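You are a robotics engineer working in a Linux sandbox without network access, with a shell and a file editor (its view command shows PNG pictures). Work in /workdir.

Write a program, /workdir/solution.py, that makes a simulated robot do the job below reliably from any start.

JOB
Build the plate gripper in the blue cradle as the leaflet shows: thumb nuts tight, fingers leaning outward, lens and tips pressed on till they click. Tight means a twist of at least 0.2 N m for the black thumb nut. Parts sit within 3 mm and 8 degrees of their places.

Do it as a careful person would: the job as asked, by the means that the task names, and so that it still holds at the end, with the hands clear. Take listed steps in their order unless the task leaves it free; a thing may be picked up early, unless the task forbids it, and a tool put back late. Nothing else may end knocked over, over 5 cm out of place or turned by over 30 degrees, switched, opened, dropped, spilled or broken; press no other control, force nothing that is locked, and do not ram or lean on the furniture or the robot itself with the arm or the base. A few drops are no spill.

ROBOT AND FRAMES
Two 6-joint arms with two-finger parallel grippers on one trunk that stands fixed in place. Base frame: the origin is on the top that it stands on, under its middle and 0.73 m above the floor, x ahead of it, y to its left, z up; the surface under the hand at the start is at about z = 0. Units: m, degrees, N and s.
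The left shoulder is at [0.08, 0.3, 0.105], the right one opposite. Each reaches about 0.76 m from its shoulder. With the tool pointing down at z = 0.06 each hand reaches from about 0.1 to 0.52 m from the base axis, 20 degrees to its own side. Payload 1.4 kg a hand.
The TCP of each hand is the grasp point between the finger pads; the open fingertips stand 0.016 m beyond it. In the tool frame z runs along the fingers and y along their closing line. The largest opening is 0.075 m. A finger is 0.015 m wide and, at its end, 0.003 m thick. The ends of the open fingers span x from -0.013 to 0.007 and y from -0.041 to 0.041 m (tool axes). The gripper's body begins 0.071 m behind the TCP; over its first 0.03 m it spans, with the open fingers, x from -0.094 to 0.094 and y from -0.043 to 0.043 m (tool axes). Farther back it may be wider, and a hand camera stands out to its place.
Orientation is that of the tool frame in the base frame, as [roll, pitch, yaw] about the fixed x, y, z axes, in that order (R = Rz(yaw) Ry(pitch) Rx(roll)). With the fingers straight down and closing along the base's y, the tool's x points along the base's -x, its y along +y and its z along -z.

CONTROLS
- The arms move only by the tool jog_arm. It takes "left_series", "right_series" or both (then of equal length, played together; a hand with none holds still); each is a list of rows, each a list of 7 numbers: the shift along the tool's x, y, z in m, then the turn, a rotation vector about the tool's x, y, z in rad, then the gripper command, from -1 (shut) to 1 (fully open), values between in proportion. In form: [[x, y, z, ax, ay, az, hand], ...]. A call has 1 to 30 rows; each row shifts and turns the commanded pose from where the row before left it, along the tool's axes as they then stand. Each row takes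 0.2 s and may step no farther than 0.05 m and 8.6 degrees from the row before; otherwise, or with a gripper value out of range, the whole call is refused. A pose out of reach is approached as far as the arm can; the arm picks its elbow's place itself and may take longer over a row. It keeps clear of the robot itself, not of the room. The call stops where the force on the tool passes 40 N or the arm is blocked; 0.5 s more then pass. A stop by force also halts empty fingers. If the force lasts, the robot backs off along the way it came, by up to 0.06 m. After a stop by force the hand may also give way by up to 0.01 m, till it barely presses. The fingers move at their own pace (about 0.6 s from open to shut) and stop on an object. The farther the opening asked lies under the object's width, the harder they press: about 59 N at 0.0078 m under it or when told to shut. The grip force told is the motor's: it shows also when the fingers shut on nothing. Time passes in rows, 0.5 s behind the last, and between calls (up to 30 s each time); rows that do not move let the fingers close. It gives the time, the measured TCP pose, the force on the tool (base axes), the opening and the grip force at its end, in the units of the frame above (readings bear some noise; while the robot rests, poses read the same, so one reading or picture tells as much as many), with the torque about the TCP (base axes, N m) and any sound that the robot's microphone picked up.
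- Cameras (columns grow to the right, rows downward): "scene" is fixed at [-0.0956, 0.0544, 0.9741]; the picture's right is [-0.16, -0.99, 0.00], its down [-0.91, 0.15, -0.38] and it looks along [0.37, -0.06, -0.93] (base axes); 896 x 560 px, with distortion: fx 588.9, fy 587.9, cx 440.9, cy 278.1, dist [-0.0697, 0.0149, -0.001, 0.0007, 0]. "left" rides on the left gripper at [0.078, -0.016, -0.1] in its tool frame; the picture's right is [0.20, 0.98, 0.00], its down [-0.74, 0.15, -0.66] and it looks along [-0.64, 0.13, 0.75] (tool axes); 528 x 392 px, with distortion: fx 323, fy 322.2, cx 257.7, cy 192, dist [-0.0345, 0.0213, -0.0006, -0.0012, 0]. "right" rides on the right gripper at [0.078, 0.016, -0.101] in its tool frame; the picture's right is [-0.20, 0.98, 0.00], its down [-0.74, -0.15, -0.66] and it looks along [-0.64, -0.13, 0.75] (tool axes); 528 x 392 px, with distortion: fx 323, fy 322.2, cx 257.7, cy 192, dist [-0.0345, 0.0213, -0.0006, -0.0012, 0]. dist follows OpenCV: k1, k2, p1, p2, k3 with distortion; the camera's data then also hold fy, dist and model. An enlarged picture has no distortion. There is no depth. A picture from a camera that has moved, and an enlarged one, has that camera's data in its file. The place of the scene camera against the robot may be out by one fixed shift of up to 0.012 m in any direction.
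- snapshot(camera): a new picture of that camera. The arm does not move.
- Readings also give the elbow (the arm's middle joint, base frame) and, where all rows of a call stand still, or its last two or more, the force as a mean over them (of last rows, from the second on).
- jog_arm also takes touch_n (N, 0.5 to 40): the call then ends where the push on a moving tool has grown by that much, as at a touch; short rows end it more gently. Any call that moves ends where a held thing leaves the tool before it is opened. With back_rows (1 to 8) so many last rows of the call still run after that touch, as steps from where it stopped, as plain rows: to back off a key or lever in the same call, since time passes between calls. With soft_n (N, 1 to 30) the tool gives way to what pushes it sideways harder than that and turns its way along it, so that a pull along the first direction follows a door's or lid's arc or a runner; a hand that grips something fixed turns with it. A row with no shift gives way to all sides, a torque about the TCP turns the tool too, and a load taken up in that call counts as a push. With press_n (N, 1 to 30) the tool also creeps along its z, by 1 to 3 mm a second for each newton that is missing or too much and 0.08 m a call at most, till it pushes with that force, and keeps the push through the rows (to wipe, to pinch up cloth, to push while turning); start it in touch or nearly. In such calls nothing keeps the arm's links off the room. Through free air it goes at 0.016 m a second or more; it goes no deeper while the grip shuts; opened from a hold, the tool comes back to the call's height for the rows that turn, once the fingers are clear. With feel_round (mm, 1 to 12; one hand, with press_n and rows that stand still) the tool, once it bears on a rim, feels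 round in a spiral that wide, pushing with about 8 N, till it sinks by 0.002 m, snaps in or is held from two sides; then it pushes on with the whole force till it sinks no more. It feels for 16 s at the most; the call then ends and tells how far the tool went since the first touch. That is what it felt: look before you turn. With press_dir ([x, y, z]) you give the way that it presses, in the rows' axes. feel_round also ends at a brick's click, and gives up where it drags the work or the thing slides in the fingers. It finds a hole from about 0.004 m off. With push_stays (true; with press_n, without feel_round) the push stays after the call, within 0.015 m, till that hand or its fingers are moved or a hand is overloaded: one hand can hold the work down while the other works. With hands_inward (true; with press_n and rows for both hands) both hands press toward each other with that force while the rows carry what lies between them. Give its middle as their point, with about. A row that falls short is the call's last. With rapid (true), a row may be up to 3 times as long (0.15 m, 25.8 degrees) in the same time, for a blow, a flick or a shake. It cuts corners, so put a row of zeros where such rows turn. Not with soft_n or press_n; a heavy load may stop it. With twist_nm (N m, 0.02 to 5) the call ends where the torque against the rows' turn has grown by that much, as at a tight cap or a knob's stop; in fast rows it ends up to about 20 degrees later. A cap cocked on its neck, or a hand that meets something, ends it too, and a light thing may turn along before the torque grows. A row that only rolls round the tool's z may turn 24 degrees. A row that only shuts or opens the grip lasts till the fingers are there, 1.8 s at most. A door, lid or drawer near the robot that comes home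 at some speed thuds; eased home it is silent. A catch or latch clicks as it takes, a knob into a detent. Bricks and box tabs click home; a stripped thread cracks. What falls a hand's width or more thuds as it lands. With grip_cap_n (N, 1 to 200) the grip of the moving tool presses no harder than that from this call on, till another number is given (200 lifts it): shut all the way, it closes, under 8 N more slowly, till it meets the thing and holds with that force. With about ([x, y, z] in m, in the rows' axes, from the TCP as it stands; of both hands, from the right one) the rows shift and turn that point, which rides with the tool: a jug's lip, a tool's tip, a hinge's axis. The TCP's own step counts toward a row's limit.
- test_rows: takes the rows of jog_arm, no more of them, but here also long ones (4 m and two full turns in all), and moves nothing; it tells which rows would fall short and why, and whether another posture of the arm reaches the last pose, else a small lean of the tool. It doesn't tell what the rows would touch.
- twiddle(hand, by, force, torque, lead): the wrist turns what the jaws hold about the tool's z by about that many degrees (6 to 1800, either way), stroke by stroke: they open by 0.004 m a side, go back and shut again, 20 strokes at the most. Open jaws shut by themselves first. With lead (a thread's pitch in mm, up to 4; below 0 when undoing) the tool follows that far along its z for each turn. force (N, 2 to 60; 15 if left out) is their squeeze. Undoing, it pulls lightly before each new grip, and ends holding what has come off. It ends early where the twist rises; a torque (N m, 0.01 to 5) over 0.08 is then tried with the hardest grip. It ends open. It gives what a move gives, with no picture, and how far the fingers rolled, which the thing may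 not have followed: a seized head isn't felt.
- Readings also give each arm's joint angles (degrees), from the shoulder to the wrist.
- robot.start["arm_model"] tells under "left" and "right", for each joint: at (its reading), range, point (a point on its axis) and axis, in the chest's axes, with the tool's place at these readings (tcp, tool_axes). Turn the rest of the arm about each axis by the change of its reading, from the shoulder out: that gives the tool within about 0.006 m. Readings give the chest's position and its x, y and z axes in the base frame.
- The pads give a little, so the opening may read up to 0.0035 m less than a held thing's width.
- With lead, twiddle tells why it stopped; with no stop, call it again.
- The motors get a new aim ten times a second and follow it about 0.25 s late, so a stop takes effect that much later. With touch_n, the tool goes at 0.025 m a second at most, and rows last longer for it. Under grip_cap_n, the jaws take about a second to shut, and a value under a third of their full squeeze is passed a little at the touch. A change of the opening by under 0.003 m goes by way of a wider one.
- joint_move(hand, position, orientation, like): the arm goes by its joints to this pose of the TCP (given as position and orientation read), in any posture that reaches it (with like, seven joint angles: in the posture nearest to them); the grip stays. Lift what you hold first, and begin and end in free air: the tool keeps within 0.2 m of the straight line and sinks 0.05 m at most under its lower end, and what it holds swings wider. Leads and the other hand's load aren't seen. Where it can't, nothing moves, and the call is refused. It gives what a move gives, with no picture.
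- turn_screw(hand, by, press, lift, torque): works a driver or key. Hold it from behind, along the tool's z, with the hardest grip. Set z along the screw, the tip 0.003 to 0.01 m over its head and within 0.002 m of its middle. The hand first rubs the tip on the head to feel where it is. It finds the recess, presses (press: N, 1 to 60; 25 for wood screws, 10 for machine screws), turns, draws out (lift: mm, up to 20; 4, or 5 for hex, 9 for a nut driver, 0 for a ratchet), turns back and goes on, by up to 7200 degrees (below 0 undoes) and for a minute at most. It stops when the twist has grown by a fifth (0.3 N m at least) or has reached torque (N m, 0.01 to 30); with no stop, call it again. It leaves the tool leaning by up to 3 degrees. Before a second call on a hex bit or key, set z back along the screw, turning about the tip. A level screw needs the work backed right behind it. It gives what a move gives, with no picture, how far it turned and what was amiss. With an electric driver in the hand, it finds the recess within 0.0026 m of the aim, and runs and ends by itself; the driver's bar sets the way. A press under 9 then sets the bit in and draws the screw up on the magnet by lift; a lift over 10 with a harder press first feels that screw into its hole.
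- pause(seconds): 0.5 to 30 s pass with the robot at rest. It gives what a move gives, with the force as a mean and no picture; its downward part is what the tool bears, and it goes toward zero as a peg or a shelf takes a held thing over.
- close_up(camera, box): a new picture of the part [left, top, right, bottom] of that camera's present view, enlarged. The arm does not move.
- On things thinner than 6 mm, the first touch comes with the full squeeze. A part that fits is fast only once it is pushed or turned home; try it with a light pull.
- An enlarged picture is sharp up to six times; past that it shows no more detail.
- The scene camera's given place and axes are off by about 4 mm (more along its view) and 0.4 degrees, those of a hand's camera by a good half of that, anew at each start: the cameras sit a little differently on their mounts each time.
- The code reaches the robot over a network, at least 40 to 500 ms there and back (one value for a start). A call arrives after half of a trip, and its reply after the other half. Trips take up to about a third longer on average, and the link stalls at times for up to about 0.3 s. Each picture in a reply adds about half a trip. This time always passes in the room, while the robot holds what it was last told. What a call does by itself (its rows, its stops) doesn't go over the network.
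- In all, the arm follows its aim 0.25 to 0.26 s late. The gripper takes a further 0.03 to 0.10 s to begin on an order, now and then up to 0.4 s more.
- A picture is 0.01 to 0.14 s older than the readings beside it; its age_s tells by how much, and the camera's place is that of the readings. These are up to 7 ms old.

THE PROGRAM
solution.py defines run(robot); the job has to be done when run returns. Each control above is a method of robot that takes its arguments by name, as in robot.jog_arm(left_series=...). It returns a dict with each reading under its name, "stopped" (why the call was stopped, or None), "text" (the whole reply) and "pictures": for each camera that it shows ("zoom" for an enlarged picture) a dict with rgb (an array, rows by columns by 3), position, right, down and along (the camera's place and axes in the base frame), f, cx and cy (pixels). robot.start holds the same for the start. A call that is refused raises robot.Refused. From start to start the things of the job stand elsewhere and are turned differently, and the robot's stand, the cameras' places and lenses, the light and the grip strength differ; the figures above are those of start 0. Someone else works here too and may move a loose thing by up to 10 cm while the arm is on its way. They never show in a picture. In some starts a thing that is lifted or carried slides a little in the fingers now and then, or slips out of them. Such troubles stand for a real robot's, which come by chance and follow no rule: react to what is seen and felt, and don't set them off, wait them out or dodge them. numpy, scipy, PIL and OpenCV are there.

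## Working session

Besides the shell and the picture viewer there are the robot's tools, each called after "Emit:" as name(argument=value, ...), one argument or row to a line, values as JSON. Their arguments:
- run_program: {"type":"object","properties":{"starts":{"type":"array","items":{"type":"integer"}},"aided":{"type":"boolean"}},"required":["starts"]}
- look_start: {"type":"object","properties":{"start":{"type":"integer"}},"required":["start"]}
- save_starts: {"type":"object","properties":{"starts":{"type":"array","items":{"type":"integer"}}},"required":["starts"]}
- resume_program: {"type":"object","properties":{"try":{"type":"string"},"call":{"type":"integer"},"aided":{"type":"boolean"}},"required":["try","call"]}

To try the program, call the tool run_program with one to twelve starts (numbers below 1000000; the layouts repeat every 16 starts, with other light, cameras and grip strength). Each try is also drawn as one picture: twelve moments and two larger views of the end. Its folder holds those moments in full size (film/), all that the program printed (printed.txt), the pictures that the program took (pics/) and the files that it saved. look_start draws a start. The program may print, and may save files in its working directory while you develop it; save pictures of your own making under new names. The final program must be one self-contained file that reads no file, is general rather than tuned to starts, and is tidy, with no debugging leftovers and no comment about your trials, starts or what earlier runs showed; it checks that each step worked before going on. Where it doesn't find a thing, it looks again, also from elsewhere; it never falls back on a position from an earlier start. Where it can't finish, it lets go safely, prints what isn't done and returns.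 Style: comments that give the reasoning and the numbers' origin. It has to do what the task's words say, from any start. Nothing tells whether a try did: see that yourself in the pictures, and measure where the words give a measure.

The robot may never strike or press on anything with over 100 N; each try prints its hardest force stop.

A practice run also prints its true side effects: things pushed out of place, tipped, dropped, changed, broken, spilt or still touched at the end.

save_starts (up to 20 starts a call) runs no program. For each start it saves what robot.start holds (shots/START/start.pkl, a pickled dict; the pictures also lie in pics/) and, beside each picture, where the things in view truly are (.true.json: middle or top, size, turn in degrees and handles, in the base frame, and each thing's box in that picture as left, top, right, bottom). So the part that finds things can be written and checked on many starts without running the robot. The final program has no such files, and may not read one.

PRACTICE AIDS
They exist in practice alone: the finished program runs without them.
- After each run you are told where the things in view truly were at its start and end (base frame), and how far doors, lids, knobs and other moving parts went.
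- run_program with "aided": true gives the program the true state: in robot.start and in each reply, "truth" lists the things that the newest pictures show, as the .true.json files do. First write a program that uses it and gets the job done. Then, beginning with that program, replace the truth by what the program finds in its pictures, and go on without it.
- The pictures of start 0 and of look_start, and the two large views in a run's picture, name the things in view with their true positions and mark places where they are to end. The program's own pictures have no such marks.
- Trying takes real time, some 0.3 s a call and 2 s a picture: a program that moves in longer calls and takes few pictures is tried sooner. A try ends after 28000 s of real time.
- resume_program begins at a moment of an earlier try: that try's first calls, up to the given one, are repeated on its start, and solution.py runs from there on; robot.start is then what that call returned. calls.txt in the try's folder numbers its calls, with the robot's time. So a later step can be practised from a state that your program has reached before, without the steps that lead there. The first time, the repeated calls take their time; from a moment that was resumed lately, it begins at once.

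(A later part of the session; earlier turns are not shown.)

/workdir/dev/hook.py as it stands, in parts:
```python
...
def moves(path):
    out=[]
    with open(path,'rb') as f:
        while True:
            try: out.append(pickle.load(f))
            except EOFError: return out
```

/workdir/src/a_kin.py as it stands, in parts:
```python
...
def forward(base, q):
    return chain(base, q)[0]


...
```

```bash
cd /workdir; cat src/j_plan.py src/k_hand.py src/l_build.py
```

```text
from i_survey import *  # build: skip


# ----------------------------------------------------------------------------
# Choosing a hand and a grasp that suit both where a part is and where it goes
# ----------------------------------------------------------------------------

HOVER = 8 * MM  # over the first touch, for the first look at a seat
TAKE_GAPS, LEAVE_GAPS = (7 * MM, 4.5 * MM, 2.5 * MM), (3.5 * MM, 2 * MM)  # between each open jaw and the part


class Plan:
    """target is the part's pose at its destination; opening and release are the widths at both ends."""

    def __init__(self, cost, arm, part, grasp, opening, target, release):
        self.cost, self.arm, self.part, self.grasp = cost, arm, part, grasp
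        self.opening, self.target, self.release = opening, target, release


class Planner(Surveyor):
    def ratings(self, arm, part, T, grasps, gaps, lift):
        """For each grasp of the part at the pose T: its cost (infinite if it cannot be done) and opening."""
        tools = T @ np.array([g.G for g in grasps])
        Q = arm.solve(shifted(tools[:, None], np.linspace(0, lift, 4)[:, None] * EZ), 4 * DEG)
        widths = np.array([g.width for g in grasps])
        costs, openings = np.full(len(grasps), np.inf), widths.copy()
        reachable = ~np.isnan(Q).any((1, 2))
        for width, space in itertools.product(set(widths), gaps):
            i = np.flatnonzero(reachable & (widths == width) & (costs > .3))
            opening = min(width + 2 * space, FULL_OPENING)
            room = self.clearance(arm, Q[i], opening, skip=[part], floor=-1).reshape(-1, 4).min(1)
            own = self.clearance(arm, Q[i, 0], opening, skip=[part], also=[(part.kind.blocks, T)], floor=0)
            cost = (np.maximum(7 - room / MM, 0) / 3.5) ** 2 + (gaps[0] - space) / (4 * MM)
            better = (room > 1.2 * MM) & (own > .9 * MM) & (cost < costs[i])
            costs[i[better]], openings[i[better]] = cost[better], opening
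        # A stretched arm is soft, and a joint near its end leaves no room for corrections.
        read = np.nan_to_num(Q) - arm.errors[0]
        spare = np.minimum(read - LIMITS[:, 0], LIMITS[:, 1] - read).min((1, 2)) / DEG
        radius = np.linalg.norm(tools[:, :2, 3] - arm.base[:2], axis=1)
        costs += (np.maximum(10 - spare, 0) / 8) ** 2 + (np.maximum(radius - .35, 0) / .2) ** 2
        return costs + (read[:, 0, 4] / (70 * DEG)) ** 2 + (read[:, 0, 5] / (250 * DEG)) ** 2, openings

    def takings(self, arm, part, T):
        return self.ratings(arm, part, T, part.kind.grasps, TAKE_GAPS, part.kind.height + .004)

    def leavings(self, arm, part, T, mounting):
        """The best grasp of each family for leaving the part at T: family -> (cost, grasp, opening)."""
        kind = part.kind
        grasps = [g for g in kind.grasps if g.fits or not mounting]
        costs, openings = self.ratings(arm, part, T, grasps, LEAVE_GAPS, max(kind.clear + HOVER, .02))
        best = {}
        for i in np.argsort(-costs):
            if costs[i] < np.inf:
                best[grasps[i].family] = costs[i] + grasps[i].cost, grasps[i], openings[i]
        return best

    def plans(self, arm, part, takings, T, leavings):
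        plans = []
        for grasp, cost, opening in zip(part.kind.grasps, *takings):
            if cost < np.inf and grasp.family in leavings:
                more, last, release = leavings[grasp.family]
                plans.append(Plan(cost * .6 + more, arm, part, grasp, opening, T @ last.G @ inv(grasp.G), release))
        return plans

    def plan(self, part, seat):
        """The best way to the seat, or else to a free spot from which there is a good one: (plan, is direct)."""
        takings = {arm: self.takings(arm, part, part.T) for arm in self.arms}
        at_seat = {arm: self.leavings(arm, part, seat, True) for arm in self.arms}

        def cheapest(plans):
            return min(plans, key=lambda plan: plan.cost, default=Plan(np.inf, *[None] * 6))

        direct = cheapest(p for arm in self.arms for p in self.plans(arm, part, takings[arm], seat, at_seat[arm]))
        best = (direct.cost, direct, True)
        enough = DETOUR + 1 + min([way[0] for ways in at_seat.values() for way in ways.values()], default=np.inf)
        for i, T in enumerate(self.spots(part) if direct.cost > enough else []):
            first = cheapest(p for arm in self.arms if takings[arm][0].min() < np.inf
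                             for p in self.plans(arm, part, takings[arm], T, self.leavings(arm, part, T, False)))
            if first.cost < np.inf:
                second = cheapest(p for arm in self.arms if at_seat[arm]
                                  for p in self.plans(arm, part, self.takings(arm, part, T), seat, at_seat[arm]))
                best = min(best, (DETOUR + .3 * first.cost + second.cost, first, False), key=lambda b: b[0])
            if best[0] < enough + i / 4:  # the longer the search, the less choosy
                break
        if best[0] == np.inf:
            raise Trouble("neither hand can bring the %s to its place" % part.kind.title)
        return best[1:]

    def spots(self, part):
        """Poses on bare table, with 25 mm round the part, the handiest first."""
        spots = GRID[::8, ::8].reshape(-1, 3)
        radii = np.sort([np.linalg.norm(spots - arm.base, axis=1) for arm in self.arms], 0)
        order = np.abs(radii[0] - .28) + .6 * np.maximum(radii[1] - .42, 0)
        order += .15 * np.linalg.norm(spots - part.T[:3, 3], axis=1)
        turns = itertools.cycle(np.arange(0, 360, 15)[np.arange(24) * 7 % 24] * DEG)
        poses = (flat(*spots[i, :2], next(turns)) for i in np.argsort(order)[:150] for _ in range(2))
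        free = (T for T in poses if self.on_table(move(T, 1.4 * part.kind.shape.corners)).all()
                and self.is_free(part.kind, T, [part], .025))
        return itertools.islice(free, 40)


DETOUR = 3.5  # the cost of putting a part down on the way
from j_plan import *  # build: skip


# ----------------------------------------------------------------------------
# Finding a part again, taking it up and putting it down
# ----------------------------------------------------------------------------

STILL_THERE = .33  # the score that confirms a part where it is expected
LOOK_HEIGHT = .045  # from here the camera sees past the jaws to what they will take


def level(T, z=0.0):
    return flat(T[0, 3], T[1, 3], yaw_of(T), z)


def around(shape, T, margin):
    """Points that frame a shape in a picture."""
    return (move(T, shape.corners[::3])[:, None] + margin * np.r_[np.eye(3), -np.eye(3)]).reshape(-1, 3)


class Load:
    """A part in a hand. H is its pose in the tool frame; score is how well it fitted there."""

    def __init__(self, arm, part, H, score):
        self.arm, self.part, self.kind, self.H, self.score = arm, part, part.kind, H, score

    @property
    def T(self):
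        return self.arm.tool @ self.H


class Handler(Planner):
    load = None

    def use(self, arm):
        for other in self.arms:
            if other is not arm:
                self.park(other)

    def go(self, arm, T):
        """Travel to a pose of the tool, or as near to its lean as the arm gets."""
        goal = self.reach(arm, T)[0]
        if np.isnan(goal).any():
            raise Trouble("the %s hand cannot reach that far" % arm.hand)
        load = self.load
        self.travel(arm, goal, load and (load.kind, load.H), [load.part] if load else [])

    def refresh(self, view):
        """Forget the loose parts that are not where they were, and look for all that are missing."""
        for part in [p for p in self.parts if not p.seat]:
            shape, others = part.kind.shape, self.solids([part])
            if np.linalg.norm(part.T[:3, 3] - view.eye) < .4 and Edges(view, shape, part.T, others).seen > .7:
                T, score, _ = search(view, shape, [part.T], .006, ON_TABLE, others)
                if score < STILL_THERE or coloured(view, part.kind, T, others) < .3:
                    log("gone", part.kind.name, part.T[:3, 3], score, coloured(view, part.kind, T, others))  # build: skip
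                    show(view, [(shape, T)], "gone")  # build: skip
                    self.parts.remove(part)
        self.find_parts([view])

    def look_at(self, spot, unlike=()):
        """A wide view of a spot, from the handiest posture whose camera is 8 cm from the places given."""
        options = []
        for arm in self.arms:
            Q = self.viewpoints(arm, spot, (.2, .27, .35), 0)
            eyes = move(forward(arm.base, Q), arm.mount[:3, 3])[:, 0]
            sight = eyes - spot
            cost = np.abs(Q - arm.q).sum(1) / 8 + np.abs(Q[:, 4]) + 8 * np.linalg.norm(sight, axis=1) - unit(sight)[:, 2]
            for eye in unlike:
                cost += 3 * (np.linalg.norm(eyes - eye, axis=1) < .08)
            options += zip(cost, itertools.repeat(arm), Q)
        for _, arm, q in sorted(options, key=lambda option: option[0])[:3]:
            try:
                self.use(arm)
                arm.aim = 0.0
                self.travel(arm, q)
            except Trouble:
                continue
            self.views.append(arm.look())
            self.refresh(self.views[-1])
            return self.views[-1]

    def hunt(self, kind):
        """Look at patches of the part's colour, then at the table's least seen places, till it is found."""
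        visited = []
        low, high = PATCH_SIZES[kind.name if kind.name != "cover" else "housing"]
        for _ in range(16):
            if any(p.kind is kind and not p.seat for p in self.parts):
                return
            spots = [view.ground(u, kind.height / 2) for view in self.views[::-1]
                     for size, u, _ in self.strangers(view, kind.colour) if low / 2 < size / MM < high]
            spots = [s for s in spots if all(np.linalg.norm(s - v) > .04 for v in visited)]
            unseen = (ground_map(self.views, "table") == 0) & self.on_table(GRID)
            for v in visited:
                unseen &= np.linalg.norm(GRID - v, axis=2) > .06
            unseen = cv2.GaussianBlur(unseen.astype(np.float32), (0, 0), .04 / CELL)
            visited.append(spots[0] if spots else GRID[np.unravel_index(unseen.argmax(), unseen.shape)])
            log("hunt", kind.name, visited[-1], len(spots))  # build: skip
            self.look_at(visited[-1])
        raise Trouble("a %s is not to be found" % kind.title)

    def locate(self, arm, part):
        """Measure a part on the table in a close-up; False if it is not there."""
        kind, others = part.kind, self.solids([part])
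        view = arm.look(around(kind.shape, part.T, .008))
        poses = [level(part.T)] + list(turned(kind, move(part.T, kind.shape.centre))) * bool(kind.period)
        T, score, _ = search(view, kind.shape, poses, .01, loose(10, .8, .3, 10), others)
        log("locate", kind.name, six(gap(part.T, kind.twin(T, part.T))), score)  # build: skip
        show(view, [(kind.shape, T)], "locate")  # build: skip
        if score > STILL_THERE:
            part.T = kind.twin(level(T, T[2, 3]), part.T)
        return score > STILL_THERE

    def take(self, plan):
        """Grip the part. False if it was not where the plan had it."""
        arm, part, kind, G = plan.arm, plan.part, plan.part.kind, plan.grasp.G
        planned = part.T
        self.use(arm)
        arm.aim = plan.opening
        self.go(arm, shifted(planned @ G, max(LOOK_HEIGHT, kind.height + .004) * EZ))
        self.refresh(arm.look())
        if part in self.parts and not self.locate(arm, part):
            self.parts.remove(part)
        if part not in self.parts or np.abs(move(part.T, kind.ends) - move(planned, kind.ends)).max() > .004:
            return False
        goal = part.T @ G
        over = kind.height + .004 - (goal[2, 3] - TIP_Z)
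        space = (plan.opening - plan.grasp.width) / MM / 2
        arm.settle(shifted(goal, over * EZ), np.zeros(3), (space / 2.5, 4, 1.5, 3))
        arm.follow(arm.line(shifted(goal, .001 * EZ), 5 * MM))
        arm.settle(goal, np.zeros(3), (1.2, .9, .8, min(2, 2 * kind.swing / DEG)))
        log("at grasp", six(gap(goal, arm.tool)), arm.force)  # build: skip
        if arm.tool[2, 3] - goal[2, 3] > .003:
            raise Trouble("the jaws came down on something beside the %s" % kind.title)
        H = inv(arm.tool) @ part.T
        H = shifted(H, -move(H, G[:3, 3])[1] * EY)  # the jaws bring it to their middle
        arm.grip(0.0)
        log("gripped", arm.width / MM, plan.grasp.width / MM, arm.reply[arm.hand + "_finger_force"])  # build: skip
        if not -.005 < arm.width - plan.grasp.width < .003:
            raise Trouble("the jaws closed to %.0f mm on the %s" % (arm.width / MM, kind.title))
        view = arm.look(around(kind.shape, arm.tool @ H, .004))
        T, score, _ = fit([view], kind.shape, view.tool @ H, loose(1, .5, .7, 2), (8, 5, 3, 2, 1.3, .9), self.solids([part]))
        log("in hand", six(gap(view.tool @ H, T)), score)  # build: skip
        show(view, [(kind.shape, T), (jaws(round(arm.width, 4)), view.tool)], "hand")  # build: skip
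        self.load = Load(arm, part, inv(view.tool) @ T, score)
        return True

    def watch_load(self, views, hiders):
        """Measure the part in the hand again: it may have slid, or swung about the closing line."""
        load, tool = self.load, views[0].tool
        shape, before = load.kind.shape, tool @ load.H
        T, score, _ = fit(views, shape, before, loose(.4, .4, .7, 1), hiders=hiders)
        if score < .85 * load.score or np.abs(move(T, shape.corners) - move(before, shape.corners)).max() > .8 * MM:
            for down, swing in itertools.product((0, .002, .005), (0, -5, 5, -12, 12)):
                start = shifted(tool @ pose(spin(1, swing * DEG)) @ load.H, -down * EZ)
                other, better, _ = fit(views, shape, start, loose(2, 3, 5, 3), (8, 5, 3, 2, 1.3, .9), hiders)
                if better > score + .03:
                    T, score = other, better
        log("load", six(gap(before, T)), score, load.score)  # build: skip
        if score < .55 * load.score:
            raise Trouble("the %s has shifted in the jaws" % load.kind.title)
        load.H = inv(tool) @ T

    def let_go(self, opening):
        """Open, and rise till the fingertips are over the part and the camera sees it."""
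        arm, part = self.load.arm, self.load.part
        part.T, self.load = self.load.T, None
        arm.grip(opening)
        top = part.T[2, 3] + part.kind.height + .008 - (arm.tool[2, 3] - TIP_Z)
        path = self.rise(arm, arm.q, max(top, .03))
        if path is None:
            raise Trouble("the %s hand cannot rise from the %s" % (arm.hand, part.kind.title))
        arm.follow(finer(path))

    def set_down(self, plan):
        load, arm = self.load, plan.arm
        self.go(arm, shifted(plan.target, .02 * EZ) @ inv(load.H))
        self.watch_load([arm.look(around(load.kind.shape, load.T, .006))], [])
        arm.follow(arm.line(shifted(plan.target, -.001 * EZ) @ inv(load.H), 3 * MM))
        self.let_go(plan.release)
        plan.part.T = level(plan.part.T)


def finer(path):
    """The path with a posture put in between each two."""
    return [q for a, b in zip(path, path[1:]) for q in ((a + b) / 2, b)]
from k_hand import *  # build: skip


# ----------------------------------------------------------------------------
# Fitting parts together
# ----------------------------------------------------------------------------

class Builder(Handler):
    def sight_assembly(self, views, guess, prior, hiders):
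        """The cradle's pose in the views, from its edges and those of all that is mounted on it."""
        members = [(CRADLE, np.eye(4))] + [(p.kind.shape, inv(self.cradle) @ p.T) for p in self.mounted()]
        return fit(views, members, guess, prior, (5, 2.5, 1.4, .9), hiders)

    def sight_seat(self, views, seat, cradle, hiders):
        """The seat's pose. The part below has some play, so its own edges have the last word."""
        shift = cradle @ inv(self.cradle)
        if seat.below is None:
            return cradle @ seat.offset
        others = [(shape, shift @ T) for shape, T in self.solids([seat.below])]
        T, score, _ = fit(views, seat.below.kind.shape, shift @ seat.below.T, loose(.4, .15, .5, .7), (3, 2, 1.3, .9),
                          others + hiders)
        log("  below", six(gap(shift @ seat.below.T, T)), score)  # build: skip
        return T @ seat.offset

    def align(self, plan, seat):
        """Bring the load to 2.5 mm over the mouth of its fit, by sight. Returns its pose when seated."""
        load, arm, kind = self.load, plan.arm, self.load.kind
        cradle, prior = self.cradle, loose(2, 2, .5, .5)
        hover = shifted(plan.target, (kind.clear + HOVER) * EZ)
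        if kind.shape.radius > .06:  # it would hide what it goes on, so that is first seen from one side
            side = hover[:3, 1] * np.sign(hover[:3, 1] @ (arm.base - hover[:3, 3]))
            self.go(arm, shifted(hover, .055 * side + .015 * EZ) @ inv(load.H))
            view = arm.look()
            cradle, score, information = self.sight_assembly([view], cradle, prior, [(kind.shape, load.T)])
            log("  aside", six(gap(self.cradle, cradle)), score)  # build: skip
            show(view, [(s, cradle @ inv(self.cradle) @ T) for s, T in self.solids()] + [(kind.shape, load.T)], "aside")  # build: skip
            prior = loose(.4, .4, .15, .15)
        self.go(arm, cradle @ inv(self.cradle) @ hover @ inv(load.H))
        for attempt in range(5):
            frame = np.r_[around(kind.shape, load.T, .006), around(kind.shape, plan.target, .006)]
            views = [arm.look(frame)] + ([arm.look()] if attempt == 0 and kind.shape.radius < .06 else [])
            self.watch_load(views[:1], [])
            held = [(kind.shape, views[0].tool @ load.H)]
            cradle, score, _ = self.sight_assembly(views, cradle, prior, held)
            log("  assembly", six(gap(self.cradle, cradle)), score)  # build: skip
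            if score < .25:
                raise Trouble("the place for the %s is not to be made out" % kind.title)
            prior = loose(.25, .25, .08, .08)
            target = self.sight_seat(views, seat, cradle, held)
            target = kind.twin(level(target, target[2, 3]), plan.target)
            show(views[0], held + [(s, cradle @ inv(self.cradle) @ T) for s, T in self.solids([load.part])], "align")  # build: skip
            # The last 2.5 mm are gone by the shoulder alone, which leaves the other joints where they are.
            q = arm.line(shifted(target, kind.entry * EZ) @ inv(load.H))[-1]
            goal, foot = forward(arm.base, q + self.dip(q, -2.5 * MM)), load.H[:3, 3]
            tolerance = np.array([.45, 1.3, .9, .45 * kind.swing / DEG])
            log("  off", six(gap(goal @ load.H, load.T)))  # build: skip
            if attempt and arm.within(goal, foot, 1.3 * tolerance):
                break
            if kind.clear > kind.entry and not attempt:
                arm.settle(shifted(goal, (kind.clear - kind.entry + .002) * EZ), foot, 2.5 * tolerance)
            arm.settle(goal, foot, tolerance)
        return target

    def dip(self, q, depth):
        """The turn of the shoulder that lowers the load by so much."""
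        arm = self.load.arm
        return np.eye(6)[1] * depth / -jacobian(arm.base, q, (forward(arm.base, q) @ self.load.H)[:3, 3])[2, 1]

    def press(self, goal, force, cone=0.0, rows=4):
        """Push the load to a pose with a force that leans by cone and circles, and ease off.

        A lean under the parts' friction cannot slide the load off a flat rim, but it works it down a chamfer.
        """
        load, arm = self.load, self.load.arm
        t = np.arange(1, rows + 1)
        sway = cone * np.minimum(t / 5, 1) * np.minimum((rows - t) / 3, 1)
        forces = force * np.minimum(t / 3, 1)[:, None] * np.c_[sway * np.cos(t * .7), sway * np.sin(t * .7), -t / t]
        path = [blend(load.T, goal, min(1.5 * i / rows, 1)) @ flat(0, 0, 2.5 * s * load.kind.swing * np.sin(i * 1.1))
                for i, s in zip(t, sway)]
        arm.follow(list(inverse(arm.base, np.array(path) @ inv(load.H))), forces, load.H[:3, 3], ease=False)
        log("  pressed", six(gap(goal, load.T)), arm.force, arm.sounds)  # build: skip
        arm.follow([arm.q] * 2, -np.outer([force / 2, 1], EZ), load.H[:3, 3], ease=False)

    def insert(self, target):
        """Lower the load into its fit; True if it got to its seat."""
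        load, arm, entry = self.load, self.load.arm, self.load.kind.entry

        def height():
            return load.T[2, 3] - target[2, 3]

        for _ in range(3):
            arm.shove(self.dip(arm.q, height() - entry + 2 * MM))
            log("  dipped", six(gap(target, load.T)), arm.force, arm.sounds)  # build: skip
            if height() < entry + .5 * MM:
                break
        if height() > entry - 2.5 * MM:
            self.press(shifted(target, (entry - 2 * MM) * EZ), 5, .45, 24)
            log("  coned", six(gap(target, load.T)), arm.force, arm.sounds)  # build: skip
        for force in (2, 5):
            if .8 * MM < height() < entry - 2.5 * MM:
                self.press(shifted(target, -MM * EZ), force, .3, 16)
                log("  pushed", six(gap(target, load.T)), arm.force, arm.sounds)  # build: skip
        return height() < 1.5 * MM

    def inspect(self, arm, part, seat):
        """Measure a part that was let go on its seat. Returns how far it is over it, or None if it is not on it."""
        kind = part.kind
        views = [arm.look(around(kind.shape, part.T, .008)), arm.look()]
        cradle, score, information = self.sight_assembly(views[1:], self.cradle, loose(2, 2, .5, .5), [part.solid])
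        log("  inspect assembly", six(gap(self.cradle, cradle)), score)  # build: skip
        shift = cradle @ inv(self.cradle)
        expected, others = kind.twin(shift @ self.pose_of(seat), part.T), [(s, shift @ T) for s, T in self.solids([part])]
        fits = [fit(views[:1], kind.shape, shifted(expected, z * EZ), loose(.5, 4, 2, 3), (8, 5, 3, 2, 1.3, .9), others)
                for z in np.linspace(0, kind.entry, 4)]
        T, best, _ = max(fits, key=lambda f: f[1])
        off = gap(expected, T)
        log("  inspect", six(off), best)  # build: skip
        show(views[0], others + [(kind.shape, T)], "inspect")  # build: skip
        part.T = inv(shift) @ level(T, expected[2, 3] if off[2] < 1.5 * MM else T[2, 3])
        part.seat = seat
        if score > FOUND:
            self.learn(views[1], cradle, information)
        return off[2] if best > STILL_THERE else None

    def mount(self, kind, seat):
        for attempt in range(8):
            self.hunt(kind)
            T = self.pose_of(seat)
            part = min((p for p in self.parts if p.kind is kind and not p.seat), key=lambda p: np.linalg.norm(p.T[:3, 3] - T[:3, 3]))
            plan, direct = self.plan(part, T)
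            log("plan", kind.name, plan.arm.hand, plan.grasp.family, direct, plan.cost, plan.opening / MM, plan.release / MM)  # build: skip
            if not self.take(plan):
                continue
            if not direct:
                self.set_down(plan)
                continue
            for _ in range(3):
                target = self.align(plan, seat)
                hook.save(self, "aligned")  # build: skip
                if kind.name in hook.STOP: raise SystemExit  # build: skip
                if self.insert(target):
                    break
                plan.arm.follow(plan.arm.line(shifted(target, (kind.clear + .003) * EZ) @ inv(self.load.H), 3 * MM))
            else:
                raise Trouble("the %s does not go into its place" % kind.title)
            self.let_go(plan.release)
            self.inspect(plan.arm, part, seat)
            return

    def seats(self, kind):
        belows = [None] if kind.below == "cradle" else [p for p in self.mounted() if p.kind.name == kind.below]
        taken = [(p.seat.below, id(p.seat.offset)) for p in self.mounted()]
        return [Seat(below, offset) for below in belows for offset in kind.seats
                if not any(p.kind is kind and p.seat.below is below and np.allclose(p.seat.offset, offset) for p in self.mounted())]

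    def build(self):
        for kind in KINDS.values():
            for seat in self.seats(kind):
                self.mount(kind, seat)
                hook.save(self, kind.name)  # build: skip
```

```bash
cd /workdir; cat dev/hook.py dev/stub.sh dev/ov.py dev/t0.py dev/p0.py dev/lay.py; cat solution.py; ls runs; ls runs/018*
```

```text
"""development only: logs calls, saves and loads states"""
import pickle,time,os,json,sys,copy,io
import numpy as np, cv2
STOP=(); PROXY=None; SHOW=True; SAVE=True
np.set_printoptions(precision=2,suppress=True,linewidth=200)
class Proxy:
    def __init__(s,robot):
        global PROXY; PROXY=s
        s._r=robot; s.start=robot.start; s.Refused=robot.Refused; s.n=0; s.t=0
    def __getattr__(s,k):
        if k.startswith('_'): raise AttributeError(k)
        f=getattr(s._r,k)
        def g(**a):
            r=f(**a); s.n+=1; s.t=r.get('time_s',s.t)
            if k!='close_up':
                with open('replies.txt','a') as o: o.write(json.dumps([s.n,k,{x:y for x,y in r.items() if x not in('pictures','text','truth')}],default=str)+'\n')
            if r.get('stopped'): log('STOPPED',r['stopped'])
            return r
        return g
def six(x): return np.r_[x[:3]*1e3,np.degrees(x[3:])]
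def log(*a):
    t=' '.join('%.2f'%x if isinstance(x,(float,np.floating)) else str(x) for x in a)
    if PROXY is None: print(t); return
    with open('log.txt','a') as o: o.write('%d %.0f %s\n'%(PROXY.n,PROXY.t,t))
def show(view,things,tag):
    if not SHOW: return
    from c_vision import Edges
    im=cv2.resize((255*(view.rgb/255.)**.7).astype(np.uint8),None,fx=1.5,fy=1.5,interpolation=cv2.INTER_CUBIC)
    for i,th in enumerate(things):
        for p in (Edges(view,*th,[t for t in things if t is not th]).u+.5)*1.5-.5: cv2.circle(im,(int(round(p[0]*8)),int(round(p[1]*8))),6,[(0,255,0),(255,0,255),(0,255,255)][min(i,2)],-1,cv2.LINE_AA,3)
    d='ov' if PROXY else '/workdir/pics/ov'; os.makedirs(d,exist_ok=True); cv2.imwrite('%s/%03d_%s.jpg'%(d,PROXY.n if PROXY else len(os.listdir(d)),tag),im[...,::-1])
class P(pickle.Pickler):
    def persistent_id(s,o):
        n=type(o).__name__
        if n=='Kind': return 'K'+o.name
        if n=='Proxy': return 'P'
    def reducer_override(s,o):
        if type(o).__name__=='HandView': return (remake,(),{k:v for k,v in o.__dict__.items() if k not in('cache','F')},None,None,setview)
        return NotImplemented
def remake():
    from e_arm import HandView
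    return HandView.__new__(HandView)
def setview(v,d):
    from c_vision import OPPONENT
    v.__dict__.update(d); v.cache={}; v.F=np.log(v.rgb.astype(np.float32)+25)@OPPONENT
class U(pickle.Unpickler):
    def persistent_load(s,k):
        from g_kinds import KINDS
        return PROXY if k=='P' else KINDS[k[1:]]
def save(job,name):
    if not SAVE or PROXY is None: return
    with open('s%03d_%s.pkl'%(PROXY.n,name),'wb') as f: P(f).dump(job)
def load(path):
    job=U(open(path,'rb')).load()
    for a in job.arms:
        if not hasattr(a,'lags'): a.lags=np.radians(np.outer([1,-1],[.45,.8,.9,.65,.7,.55])); a.last_way=np.zeros(6); a.last_lag=np.zeros(6)
    if PROXY: PROXY.n=int(os.path.basename(path)[1:4])
    return job
def moved(arm,path):
    if PROXY is None: return
    with open('moves.pkl','ab') as f: pickle.dump(dict(n=PROXY.n,t=PROXY.t,h=arm.hand,path=np.array(path),read=arm.read,q=arm.q,force=arm.force,torque=arm.reply[arm.hand+'_ft_torque'],stopped=arm.reply['stopped'],width=arm.width),f)
def moves(path):
    out=[]
    with open(path,'rb') as f:
        while True:
            try: out.append(pickle.load(f))
            except EOFError: return out
#!/bin/bash
# stub.sh RESUME_PKL|None "stop kinds"
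R=$1; [ "$R" != None ] && R="'$(ls /workdir/runs/$1)'"
cat > /workdir/solution.py <<F
import sys; sys.path[:0]=['/workdir/src','/workdir/dev']
from l_build import *
import hook,time,traceback
RESUME=$R
hook.STOP='$2'.split()
def run(robot):
    r=hook.Proxy(robot); t0=time.time(); c0=time.process_time()
    try:
        if RESUME: job=hook.load(RESUME)
        else:
            job=Builder(r); job.survey(); hook.save(job,'survey')
        job.build()
    except (Exception,SystemExit): log(traceback.format_exc()); print(traceback.format_exc()[-150:])
    print('calls',r.n,'sim',r.t,'real',round(time.time()-t0),'cpu',round(time.process_time()-c0))
F
cd /workdir; python -c "import solution"; grep RESUME= solution.py
import sys,glob,cv2,os
from mont import mont
run=glob.glob('/workdir/runs/%s*'%sys.argv[1])[0]; sel=sys.argv[2].split(',')
fs=sorted(glob.glob(run+'/ov/*.jpg')); b=os.path.basename
def ok(f):
    n=int(b(f)[:3]); return any((int(s.split('-')[0])<=n<=int(s.split('-')[-1])) if s[0].isdigit() else s in b(f) for s in sel)
fs=[f for f in fs if ok(f)]; k=len(fs); cols=int(sys.argv[3]) if len(sys.argv)>3 else 2 if k<=4 else 3 if k<=9 else 4
mont([cv2.imread(f)[...,::-1] for f in fs],'/workdir/pics/m0.png',cols,[b(f) for f in fs],scale=min(1,2/cols))
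from dbg import *
from i_survey import *
import hook,json
NAMES={'drive motor':'motor','gripper housing':'housing','crank disc':'disc','gripper cover':'cover','jaw slider':'slider','gripper finger':'finger','lamp lens':'lens','black thumb nut':'nut','finger tip':'tip'}
def truth(s):
    out={}
    for c in('scene','left','right'):
        for t in json.load(open(f'/workdir/shots/{s%16}/pics/000_{c}.true.json'))['things']: out[t['name'],tuple(t['centre'])]=t
    return list(out.values())
def tposes(s): return [(NAMES[t['name']],flat(*t['centre'][:2],t['yaw']*DEG)@pose(p=[-.004*(t['name']=='gripper finger'),0,0])) for t in truth(s) if t['name'] in NAMES]
def compare(job,s):
    used=[]
    for n,T in tposes(s):
        c=[p for p in job.parts if p.kind.name==n and np.linalg.norm(p.T[:2,3]-T[:2,3])<.03]
        if not c: print('  MISSING',n,T[:2,3]); continue
        p=c[0]; used.append(p); print('  %-8s'%n,six(gap(p.kind.twin(T,p.T),p.T)).round(1),round(p.score,2))
    for p in job.parts:
        if p not in used: print('  EXTRA',p.kind.name,p.T[:3,3],round(p.score,2))
if __name__=='__main__':
    job=hook.load(sys.argv[1]); s=int(sys.argv[2]); compare(job,s)
    print(job.cradle[:2,3],yaw_of(job.cradle)/DEG,job.leaflet[:2,3],yaw_of(job.leaflet)/DEG)
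    for a in job.arms: print(a.errors[:3]/DEG,six(a.errors[3]),six(gap(a.told_mount,a.mount)))
    ims=[]
    for v in job.views:
        im=None
        for sh,T in job.solids(): im=draw(v,sh,T,im,k=1)
        ims.append(im)
    mont(ims,'/workdir/pics/m0.png',4,scale=.75)
from lay import *
from j_plan import *
def room(s,seed=0):
    rng=np.random.default_rng(seed*100+s)
    r=R(); r.start=pickle.load(open(f'/workdir/shots/{s}/start.pkl','rb')); job=Planner(r)
    for a in job.arms:
        a.errors[0]=rng.normal(size=6)*np.array([.5,.7,.5,0,.7,1])*DEG; a.errors[0,3]=rng.choice([-1,1])*rng.uniform(2,6)*DEG
        a.errors[4,:3]=forward(a.told_base,a.home)[:3,3]-forward(a.told_base,a.home+a.errors[0])[:3,3]
        put(a,stance(a,35))
    job.cradle=cradles()[s]; lf=[t for t in truth(s) if t['name']=='leaflet'][0]
    job.leaflet=flat(*lf['centre'][:2],(lf['yaw']+90)*DEG)@pose(p=[-.0965,0,0])
    n=job.leaflet[:2,0]; job.outline=np.array([[*n,-n@job.leaflet[:2,3]-.2],[-1,0,-.3]])
    job.parts=[Part(KINDS[n],T) for n,T in tposes(s)]
    for i,n in enumerate(n for n in NEEDED if job.missing(n)>0): job.parts.append(Part(KINDS[n],flat(.2,.38-.76*i,1.)))
    return job
def put(a,q):
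    T=forward(a.told_base,a.as_read(q)); a.command=a.as_read(q)
    a.reply=dict(a.reply); a.reply[a.hand+'_position']=T[:3,3]; a.reply[a.hand+'_orientation']=Rotation.from_matrix(T[:3,:3]).as_euler('xyz',degrees=True)
if __name__=='__main__':
  for s in map(int,sys.argv[2:]):
    job=room(s,int(sys.argv[1])); out=[]; t0=time.time()
    for kind in KINDS.values():
        belows=[None] if kind.below=='cradle' else [p for p in job.parts if p.kind.name==kind.below]
        for b in belows:
            for seat in kind.seats:
                S=(job.cradle if b is None else b.T)@seat
                part=min((p for p in job.parts if p.kind is kind and not p.seat),key=lambda p:np.linalg.norm(p.T[:3,3]-S[:3,3])); txt=kind.name[:3]
                for k in range(3):
                    try: plan,direct=job.plan(part,S)
                    except Trouble: txt+=':FAIL'; break
                    txt+=':%s%d/%d(%.1f)'%(plan.arm.hand[0],plan.grasp.family[0],plan.grasp.family[1],plan.cost); part.T=plan.target
                    if direct: break
                part.T=S; part.seat=(b,0); out.append(txt)
    print(s,'%.0fs'%(time.time()-t0),' '.join(out))
from t0 import *
import os
class R: pass
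def cradles():
    if os.path.exists('/workdir/dev/cradles.pkl'): return pickle.load(open('/workdir/dev/cradles.pkl','rb'))
    out={}
    for s in range(16):
        S=pickle.load(open(f'/workdir/shots/{s}/start.pkl','rb'))
        p=undist(S['pictures']['scene']); v=View(p,camera_pose(p))
        body=[(SHAPES[n],T) for n,T in tposes(s)]
        best=max((fit([v],body,pose(p=[x,y,0]),loose(20,20,1,1),(5,3,2,1.3,.9)) for x in(-.01,0,.01) for y in(-.01,0,.01)),key=lambda f:f[1])
        v.place(inv(best[0])@v.camera,[])
        L=np.log(v.rgb+10.); G=v.ground(np.dstack(np.meshgrid(np.arange(896),np.arange(560))))
        lf=[t for t in truth(s) if t['name']=='leaflet'][0]; LT=flat(*lf['centre'][:2],lf['yaw']*DEG)
        m=((L[...,2]-L[...,0])>.45)&(G[...,0]>.1)&(G[...,0]<.5)&(abs(G[...,1])<.45)
        sp=v.ground(middle_of(blobs(m,100)[0]),.015)
        C,sc,H=search(v,CRADLE,flat(sp[0],sp[1],np.arange(0,180,5)*DEG),.06,loose(30,.1,.1,5))
        out[s]=flat(C[0,3],C[1,3],yaw_of(C)); print(s,round(best[1],2),round(sc,2),C[:2,3],yaw_of(C)/DEG,lf['centre'],lf['yaw'],lf['size'])
    pickle.dump(out,open('/workdir/dev/cradles.pkl','wb')); return out
if __name__=='__main__': cradles()
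import sys; sys.path[:0]=['/workdir/src','/workdir/dev']
from l_build import *
import hook,time,traceback
RESUME='/workdir/runs/012_start0/s063_survey.pkl'
hook.STOP='nut'.split()
def run(robot):
    r=hook.Proxy(robot); t0=time.time(); c0=time.process_time()
    try:
        if RESUME: job=hook.load(RESUME)
        else:
            job=Builder(r); job.survey(); hook.save(job,'survey')
        job.build()
    except (Exception,SystemExit): log(traceback.format_exc()); print(traceback.format_exc()[-150:])
    print('calls',r.n,'sim',r.t,'real',round(time.time()-t0),'cpu',round(time.process_time()-c0))
002_start0
003_start0
004_start0
005_start0
006_start1
007_start0
008_start0
008_start11
008_start13
008_start3
008_start4
008_start8
009_start0
010_start11
010_start13
010_start3
010_start4
010_start6
010_start8
011_start0
012_start0
013_start0
014_start0
015_start0
016_start0
017_start0
018_start0
calls.txt
film
film.png
log.txt
moves.pkl
ov
pics
printed.txt
replies.txt
s082_aligned.pkl
s091_motor.pkl
s188_aligned.pkl
s195_housing.pkl
solution.py
```

View /workdir/start0/pics/000_scene.png

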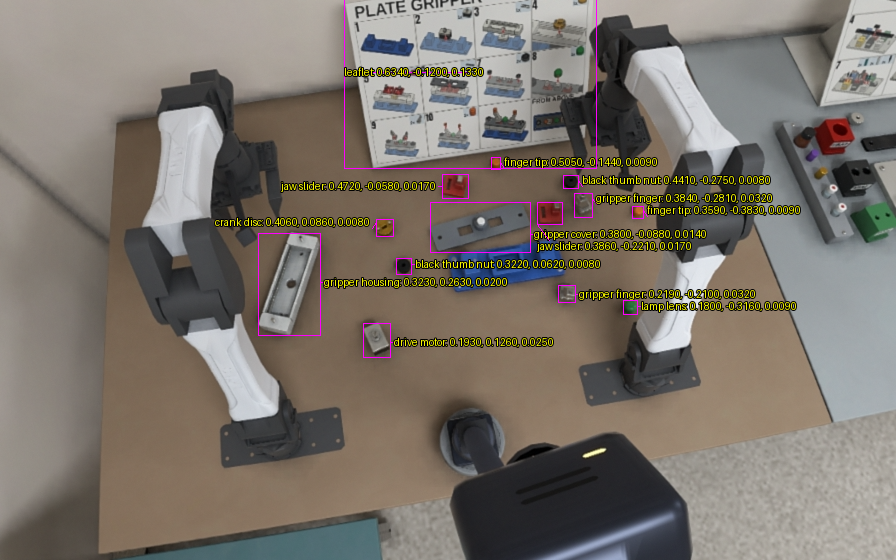

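```bash
cd /workdir; grep -v trim runs/018_start0/log.txt | cut -c1-170 | head -90; sed -n 1,3p runs/018_start0/replies.txt | cut -c1-1200
```

```text
63 0 plan motor right (0, 16, 0) True 0.81 42.00 35.00
67 157 locate motor [-0.4   2.58  1.85  0.68 -0.18  0.08] 0.72
70 167 at grasp [-0.75  0.48  0.87 -0.17 -0.21  0.12] [-0.5 -1.5  0.8]
71 168 gripped 27.90 28.00 59.10
72 168 in hand [ 1.55 -0.54  0.65  0.07 -0.57 -0.58] 0.64
76 178 load [-0.09 -0.12  0.09  0.14  0.09  0.18] 0.57 0.64
76 178   assembly [ 0.65  0.41 -0.41  0.1   0.16 -0.19] 0.75
76 178   off [-3.4  -4.92  2.71 -0.55  1.25  0.07]
82 188 load [-0.07 -0.01 -0.01 -0.03  0.11  0.01] 0.58 0.64
82 188   assembly [ 0.31  0.66 -0.43  0.08  0.17 -0.13] 0.76
82 188   off [ 0.18 -0.14  1.12  0.14  0.81  1.04]
83 190   dipped [-0.46 -0.54 13.11 -0.17  1.21  0.9 ] [-0.5  1.2  1.1] []
84 196   pressed [-0.02  1.75 -7.91 -0.45  0.92 -0.49] [ 1.1  0.3 -1.7] []
85 197   coned [ 0.35  2.6   4.07 -0.34  0.86 -0.48] [ 0.5 -0.6 -0.8] []
86 201   pressed [ 1.38  2.09  0.75  0.4  -0.19  0.2 ] [3.5 1.7 2.9] []
87 203   pushed [ 0.41  2.9  -0.35  0.55 -0.06  0.39] [0.13 0.07 1.25] []
91 207   inspect assembly [ 0.46  0.92 -0.42  0.07 -0.05 -0.02] 0.77
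91 207   inspect [-0.57 -0.07  0.53  0.55  0.28  0.39] 0.60
91 207 plan housing left (0, 8, 0) False 0.01 66.00 59.00
95 219 locate housing [ 0.76 -0.3   0.37 -0.25 -0.04  0.01] 0.69
99 231 at grasp [-0.02 -0.15  0.14  0.16  0.03 -0.07] [-1.3  0.3  0.1]
100 232 gripped 51.70 52.00 59.00
101 232 in hand [ 0.61 -0.12 -0.29 -0.09  0.21 -0.26] 0.63
103 240 load [-0.03 -0.    0.06 -0.03  0.14 -0.02] 0.67 0.63
106 247 plan housing left (0, 16, 0) True 0.68 66.00 59.00
109 250 locate housing [-0.35 -0.28  0.38  0.1  -0.13  0.21] 0.67
114 263 at grasp [-0.41  0.03 -0.57  0.22  0.04 -0.07] [ 0.5 -0.9 -0.2]
115 264 gripped 51.90 52.00 58.40
116 264 in hand [ 0.17  0.08  0.1  -0.12  0.02 -0.04] 0.65
118 269   aside [-0.43 -1.31  0.08 -0.15  0.47 -0.3 ] 0.59
120 273 load [-0.04 -0.04 -0.01 -0.01  0.1  -0.02] 0.65 0.65
120 273   assembly [-0.06 -1.26  0.09 -0.13  0.53 -0.3 ] 0.51
120 273   off [-1.12  4.28  8.58  1.57  1.23  0.21]
137 299 load [ 0.02 -0.2   0.06 -0.84 -0.15 -0.03] 0.65 0.65
137 299   assembly [-0.65 -1.2   0.06 -0.14  0.51 -0.29] 0.62
137 299   off [ 0.44  0.78 -4.59 -0.26  0.13 -0.02]
150 321 load [ 0.06 -0.07 -0.05 -0.05 -0.   -0.01] 0.65 0.65
150 321   assembly [-0.86 -1.1  -0.04 -0.14  0.51 -0.28] 0.69
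150 321   off [ 0.55  0.74 -4.12 -0.55  0.06 -0.04]
163 342 load [ 0.01 -0.02 -0.04 -0.03 -0.01 -0.01] 0.64 0.65
163 342   assembly [-0.87 -1.14  0.01 -0.14  0.51 -0.28] 0.58
163 342   off [-1.74  2.66 -2.52  0.11  0.73 -0.02]
176 362 load [ 0.02 -0.    0.   -0.01 -0.05 -0.  ] 0.64 0.65
176 362   assembly [-1.27 -1.1   0.01 -0.14  0.5  -0.28] 0.66
176 362   off [ 1.08  0.56 -5.84 -0.34  0.06  0.05]
189 383   dipped [ 1.69  0.84  4.89 -0.7  -0.01  0.12] [-0.1  0.3 -2.2] []
190 389   pressed [ 1.85  0.29 -5.38  0.11 -0.05  0.04] [2.2 1.  6.7] []
191 391   coned [ 1.74  0.2   0.4   0.24 -0.11  0.15] [-0.3  1.4 -0.6] []
195 395   inspect assembly [-0.95  0.06  1.01  0.04  0.18 -0.21] 0.59
195 395   inspect [-0.27 -0.81  0.06 -0.12  0.26 -0.01] 0.69
195 395 Traceback (most recent call last):
  File "solution.py", line 12, in run
    job.build()
    ~~~~~~~~~^^
  File "/workdir/src/l_build.py", line 159, in build
    self.mount(kind, seat)
    ~~~~~~~~~~^^^^^^^^^^^^
  File "/workdir/src/l_build.py", line 130, in mount
    plan, direct = self.plan(part, T)
                   ~~~~~~~~~^^^^^^^^^
  File "/workdir/src/j_plan.py", line 86, in plan
    raise Trouble("neither hand can bring the %s to its place" % part.kind.title)
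e_arm.Trouble: neither hand can bring the crank disc to its place

[64, "jog_arm", {"stopped": null, "time_s": 156.1, "left_position": [0.197, 0.3969, 0.166], "left_orientation": [179.6, 3.3, -145.4], "left_wrist_force": [0.1, 0.1, -0.7], "left_ft_torque": [0.04, 0.04, 0.03], "left_grip_width": 0.0, "left_finger_force": 45.2, "left_joint angles": [-34.9, -15.3, 0.0, 107.9, 84.1, 90.4, -0.2], "left_elbow": [0.0183, 0.2717, 0.359], "right_position": [0.2011, 0.1022, 0.0886], "right_orientation": [-175.9, 12.5, -163.4], "right_wrist_force": [-1.6, -4.2, -2.4], "right_ft_torque": [-0.03, 0.04, 0.01], "right_grip_width": 0.042, "right_finger_force": 0.0, "right_joint angles": [70.8, 38.3, 0.0, 60.5, 77.2, 102.6, 54.2], "right_elbow": [0.1213, -0.1286, 0.3103], "right joints allow a turn about the tool's z of": [60.0, -180.0], "chest position": [0.0, -0.0001, 0.1049], "chest axes": [[1.0, 0.0, 0.0], [0.0, 1.0, 0.0], [0.0, 0.0, 1.0]]}]
[65, "jog_arm", {"stopped": null, "time_s": 157.3, "left_position": [0.197, 0.3969, 0.166], "left_orientation": [179.6, 3.3, -145.4], "left_wrist_force": [-1.0, 0.6, -0.9], "left_ft_torque": [0.01, 0.03, -0.01], "left_grip_width": 0.0, "left_finger_force": 45.0, "left_joint angles": [-34.9, -15.3, 0.0, 107.9, 84.1, 90.4, -0.2], "left_elbow": [0.0183, 0.2717, 0.359], "right_position": [0.202, 0.1019, 0.0882], "right_orientation": [-175.8, 12.5, -163.4], "right_wrist_force": [0.2, -3.2, -1.2], "right_ft_torque": [0.01, 0.01, 0.01], "right_grip_width": 0.042, "right_finger_force": 0.0, "right_joint angles": [70.7, 38.4, 0.0, 60.5, 77.2, 102.5, 54.2], "right_elbow": [0.1206, -0.1249, 0.3133], "right joints allow a turn about the tool's z of": [60.0, -180.0], "chest position": [0.0, -0.0001, 0.1049], "chest axes": [[1.0, 0.0, 0.0], [0.0, 1.0, 0.0], [0.0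, 0.0, 1.0]]}]
[68, "jog_arm", {"stopped": null, "time_s": 162.4, "left_position": [0.1971, 0.3969, 0.166], "left_orientation": [179.6, 3.3, -145.4], "left_wrist_force": [-0.1, 0.8, 0.2], "left_ft_torque": [0.01, 0.0, -0.06], "left_grip_width": 0.0, "left_finger_force": 45.1, "left_joint angles": [-34.9, -15.3, 0.0, 107.9, 84.1, 90.4, -0.2], "left_elbow": [0.0183, 0.2717, 0.359], "right_position": [0.2029, 0.1037, 0.0685], "right_orientation": [-176.1, 12.5, -163.7], "right_wrist_force": [-0.4, 0.6, 0.1], "right_ft_torque": [-0.03, 0.03, -0.02], "right_grip_width": 0.042, "right_finger_force": 0.0, "right_joint angles": [70.6, 38.4, 0.0, 65.0, 72.4, 102.4, 54.2], "right_elbow": [0.1208, -0.1268, 0.3112], "right joints allow a turn about the tool's z of": [60.0, -180.0], "chest position": [0.0, -0.0001, 0.1049], "chest axes": [[1.0, 0.0, 0.0], [0.0, 1.0, 0.0], [0.0, 0.0, 1.0]]}]
```

```bash
cd /workdir; cat > dev/mv.py <<'E'
import sys,glob; sys.path[:0]=['/workdir/src','/workdir/dev']
from e_arm import *
import hook
run=glob.glob('/workdir/runs/%s*'%sys.argv[1])[0]; a,b=map(int,sys.argv[2].split('-'))
prev={}
for m in hook.moves(run+'/moves.pkl'):
    p=prev.get(m['h']); prev[m['h']]=m
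    if a<=m['n']<=b and p is not None:
        P=m['path']; top=P[-2] if len(P)>2 else P[-1]
        print(m['n'],m['h'][0],len(P)-1,'lag',(top-m['read'])/DEG,'mv',(m['read']-p['read'])/DEG,'F',m['force'].round(1),'z %.1f'%(forward(BASES[m['h']],m['read'])[2,3]/MM))
E
python dev/mv.py 018 125-150 | cut -c1-170
```

```text
125 l 4 lag [-0.03 -2.08  0.03 -0.4   1.29 -0.12] mv [-0.11 -0.02  0.01  0.01 -0.   -0.01] F [ 1.  -0.8 -1.4] z 71.5
126 l 4 lag [-0.1  -2.84  0.15 -0.46  1.56 -0.09] mv [ 0.07  0.05 -0.11  0.06 -0.01 -0.03] F [-2.7  3.1 -3.2] z 71.6
127 l 4 lag [-0.07 -1.75  0.37 -0.61  1.93 -0.16] mv [-0.04  0.14 -0.22  0.15  0.1   0.07] F [-1.9  2.3 -3.7] z 71.5
128 l 4 lag [-0.13 -2.26  0.27 -0.56  2.24 -0.13] mv [ 0.07 -0.06  0.1  -0.05 -0.01 -0.03] F [ 2.3 -1.2 -2.5] z 71.5
129 l 4 lag [-0.1  -1.74  0.23 -0.55  1.18 -0.19] mv [-0.04 -0.02  0.04 -0.01  0.01  0.06] F [ 1.2 -0.7 -1.8] z 71.5
130 l 4 lag [-0.16 -2.38  0.13 -0.51  1.59 -0.16] mv [ 0.07 -0.06  0.1  -0.05 -0.01 -0.03] F [ 0.7 -0.6 -1.9] z 71.5
131 l 4 lag [-0.06 -1.65 -0.01 -1.18  2.16 -0.14] mv [-0.11 -0.07  0.14 -0.17  0.05 -0.02] F [ 2.7 -3.5  1.1] z 71.4
132 l 4 lag [-0.1  -2.24 -0.22 -0.12  0.95 -0.18] mv [ 0.05 -0.11  0.21 -0.14 -0.08  0.04] F [ 3.8 -4.4 -0.6] z 71.4
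133 l 4 lag [-0.13 -1.8  -0.18 -0.14  1.38 -0.11] mv [ 0.03  0.01 -0.03  0.02 -0.01 -0.07] F [ 0.3 -1.2 -1.3] z 71.5
134 l 4 lag [-0.04 -2.54 -0.14 -0.2   1.84 -0.12] mv [-0.09  0.04 -0.05  0.06  0.09  0.02] F [ 0.5 -0.5 -2.6] z 71.4
135 l 4 lag [-0.03 -1.72 -0.2  -1.27  0.36 -0.73] mv [-0.01 -0.02  0.07 -0.04 -0.   -0.01] F [ 1.6 -1.9 -1.1] z 71.3
136 l 4 lag [-0.06 -2.49 -0.02 -1.61  0.37 -0.87] mv [ 0.03  0.09 -0.18  0.08 -0.02 -0.07] F [-1.   1.8 -2.8] z 71.4
138 l 4 lag [-0.02 -1.68 -0.06 -0.53  2.14 -0.1 ] mv [-0.04 -0.02  0.04 -0.01  0.01  0.06] F [ 0.2  1.7 -3.4] z 71.4
139 l 4 lag [-0.05 -2.24 -0.25 -0.41  0.24 -0.97] mv [ 0.03 -0.09  0.19 -0.12 -0.03 -0.17] F [ 2.  -1.1 -2.1] z 71.3
140 l 4 lag [-0.01 -1.66 -0.43 -0.27  1.05  0.01] mv [-0.04 -0.1   0.19 -0.14 -0.09 -0.05] F [ 2.8 -3.9  0.4] z 71.3
141 l 4 lag [-0.05 -2.37 -0.42 -0.27  1.26 -0.02] mv [ 0.04  0.02 -0.01 -0.    0.01  0.04] F [-0.1 -0.8 -3. ] z 71.2
142 l 4 lag [-0.02 -1.84 -0.26 -0.41  1.49 -0.01] mv [-0.02  0.07 -0.16  0.13  0.08 -0.02] F [ 1.5 -2.6 -2. ] z 71.3
143 l 4 lag [-0.05 -2.42 -0.47 -0.25  0.27 -0.03] mv [ 0.03 -0.11  0.21 -0.16 -0.08  0.02] F [ 2.  -3.1  0.3] z 71.2
144 l 4 lag [-0.04 -1.79 -0.45 -0.26  1.85 -0.01] mv [-0.02  0.01 -0.02  0.01 -0.   -0.02] F [ 2.2 -2.6  0.2] z 71.2
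145 l 4 lag [-0.05 -2.47 -0.44 -0.28  2.16 -0.03] mv [ 0.02 -0.01 -0.01  0.02  0.    0.02] F [ 0.7 -1.6 -1.5] z 71.3
146 l 4 lag [-0.07 -1.57 -0.86  0.03  0.99 -0.03] mv [ 0.01 -0.2   0.42 -0.31  0.05  0.  ] F [ 3.5 -3.5  1.6] z 71.0
147 l 4 lag [-0.07 -2.02 -1.13  0.29  1.39 -0.02] mv [ 0.   -0.15  0.26 -0.26 -0.03 -0.01] F [ 0.6 -1.4 -2.9] z 71.0
148 l 4 lag [-0.05 -2.67 -0.75 -0.04  1.71 -0.1 ] mv [-0.02  0.11 -0.38  0.33  0.1   0.08] F [-1.1  1.3 -4. ] z 71.8
149 l 4 lag [-0.07 -1.87 -0.79 -0.04  1.94 -0.12] mv [ 0.02 -0.04  0.05 -0.    0.    0.02] F [ 1.3 -1.1 -2.5] z 71.9
```

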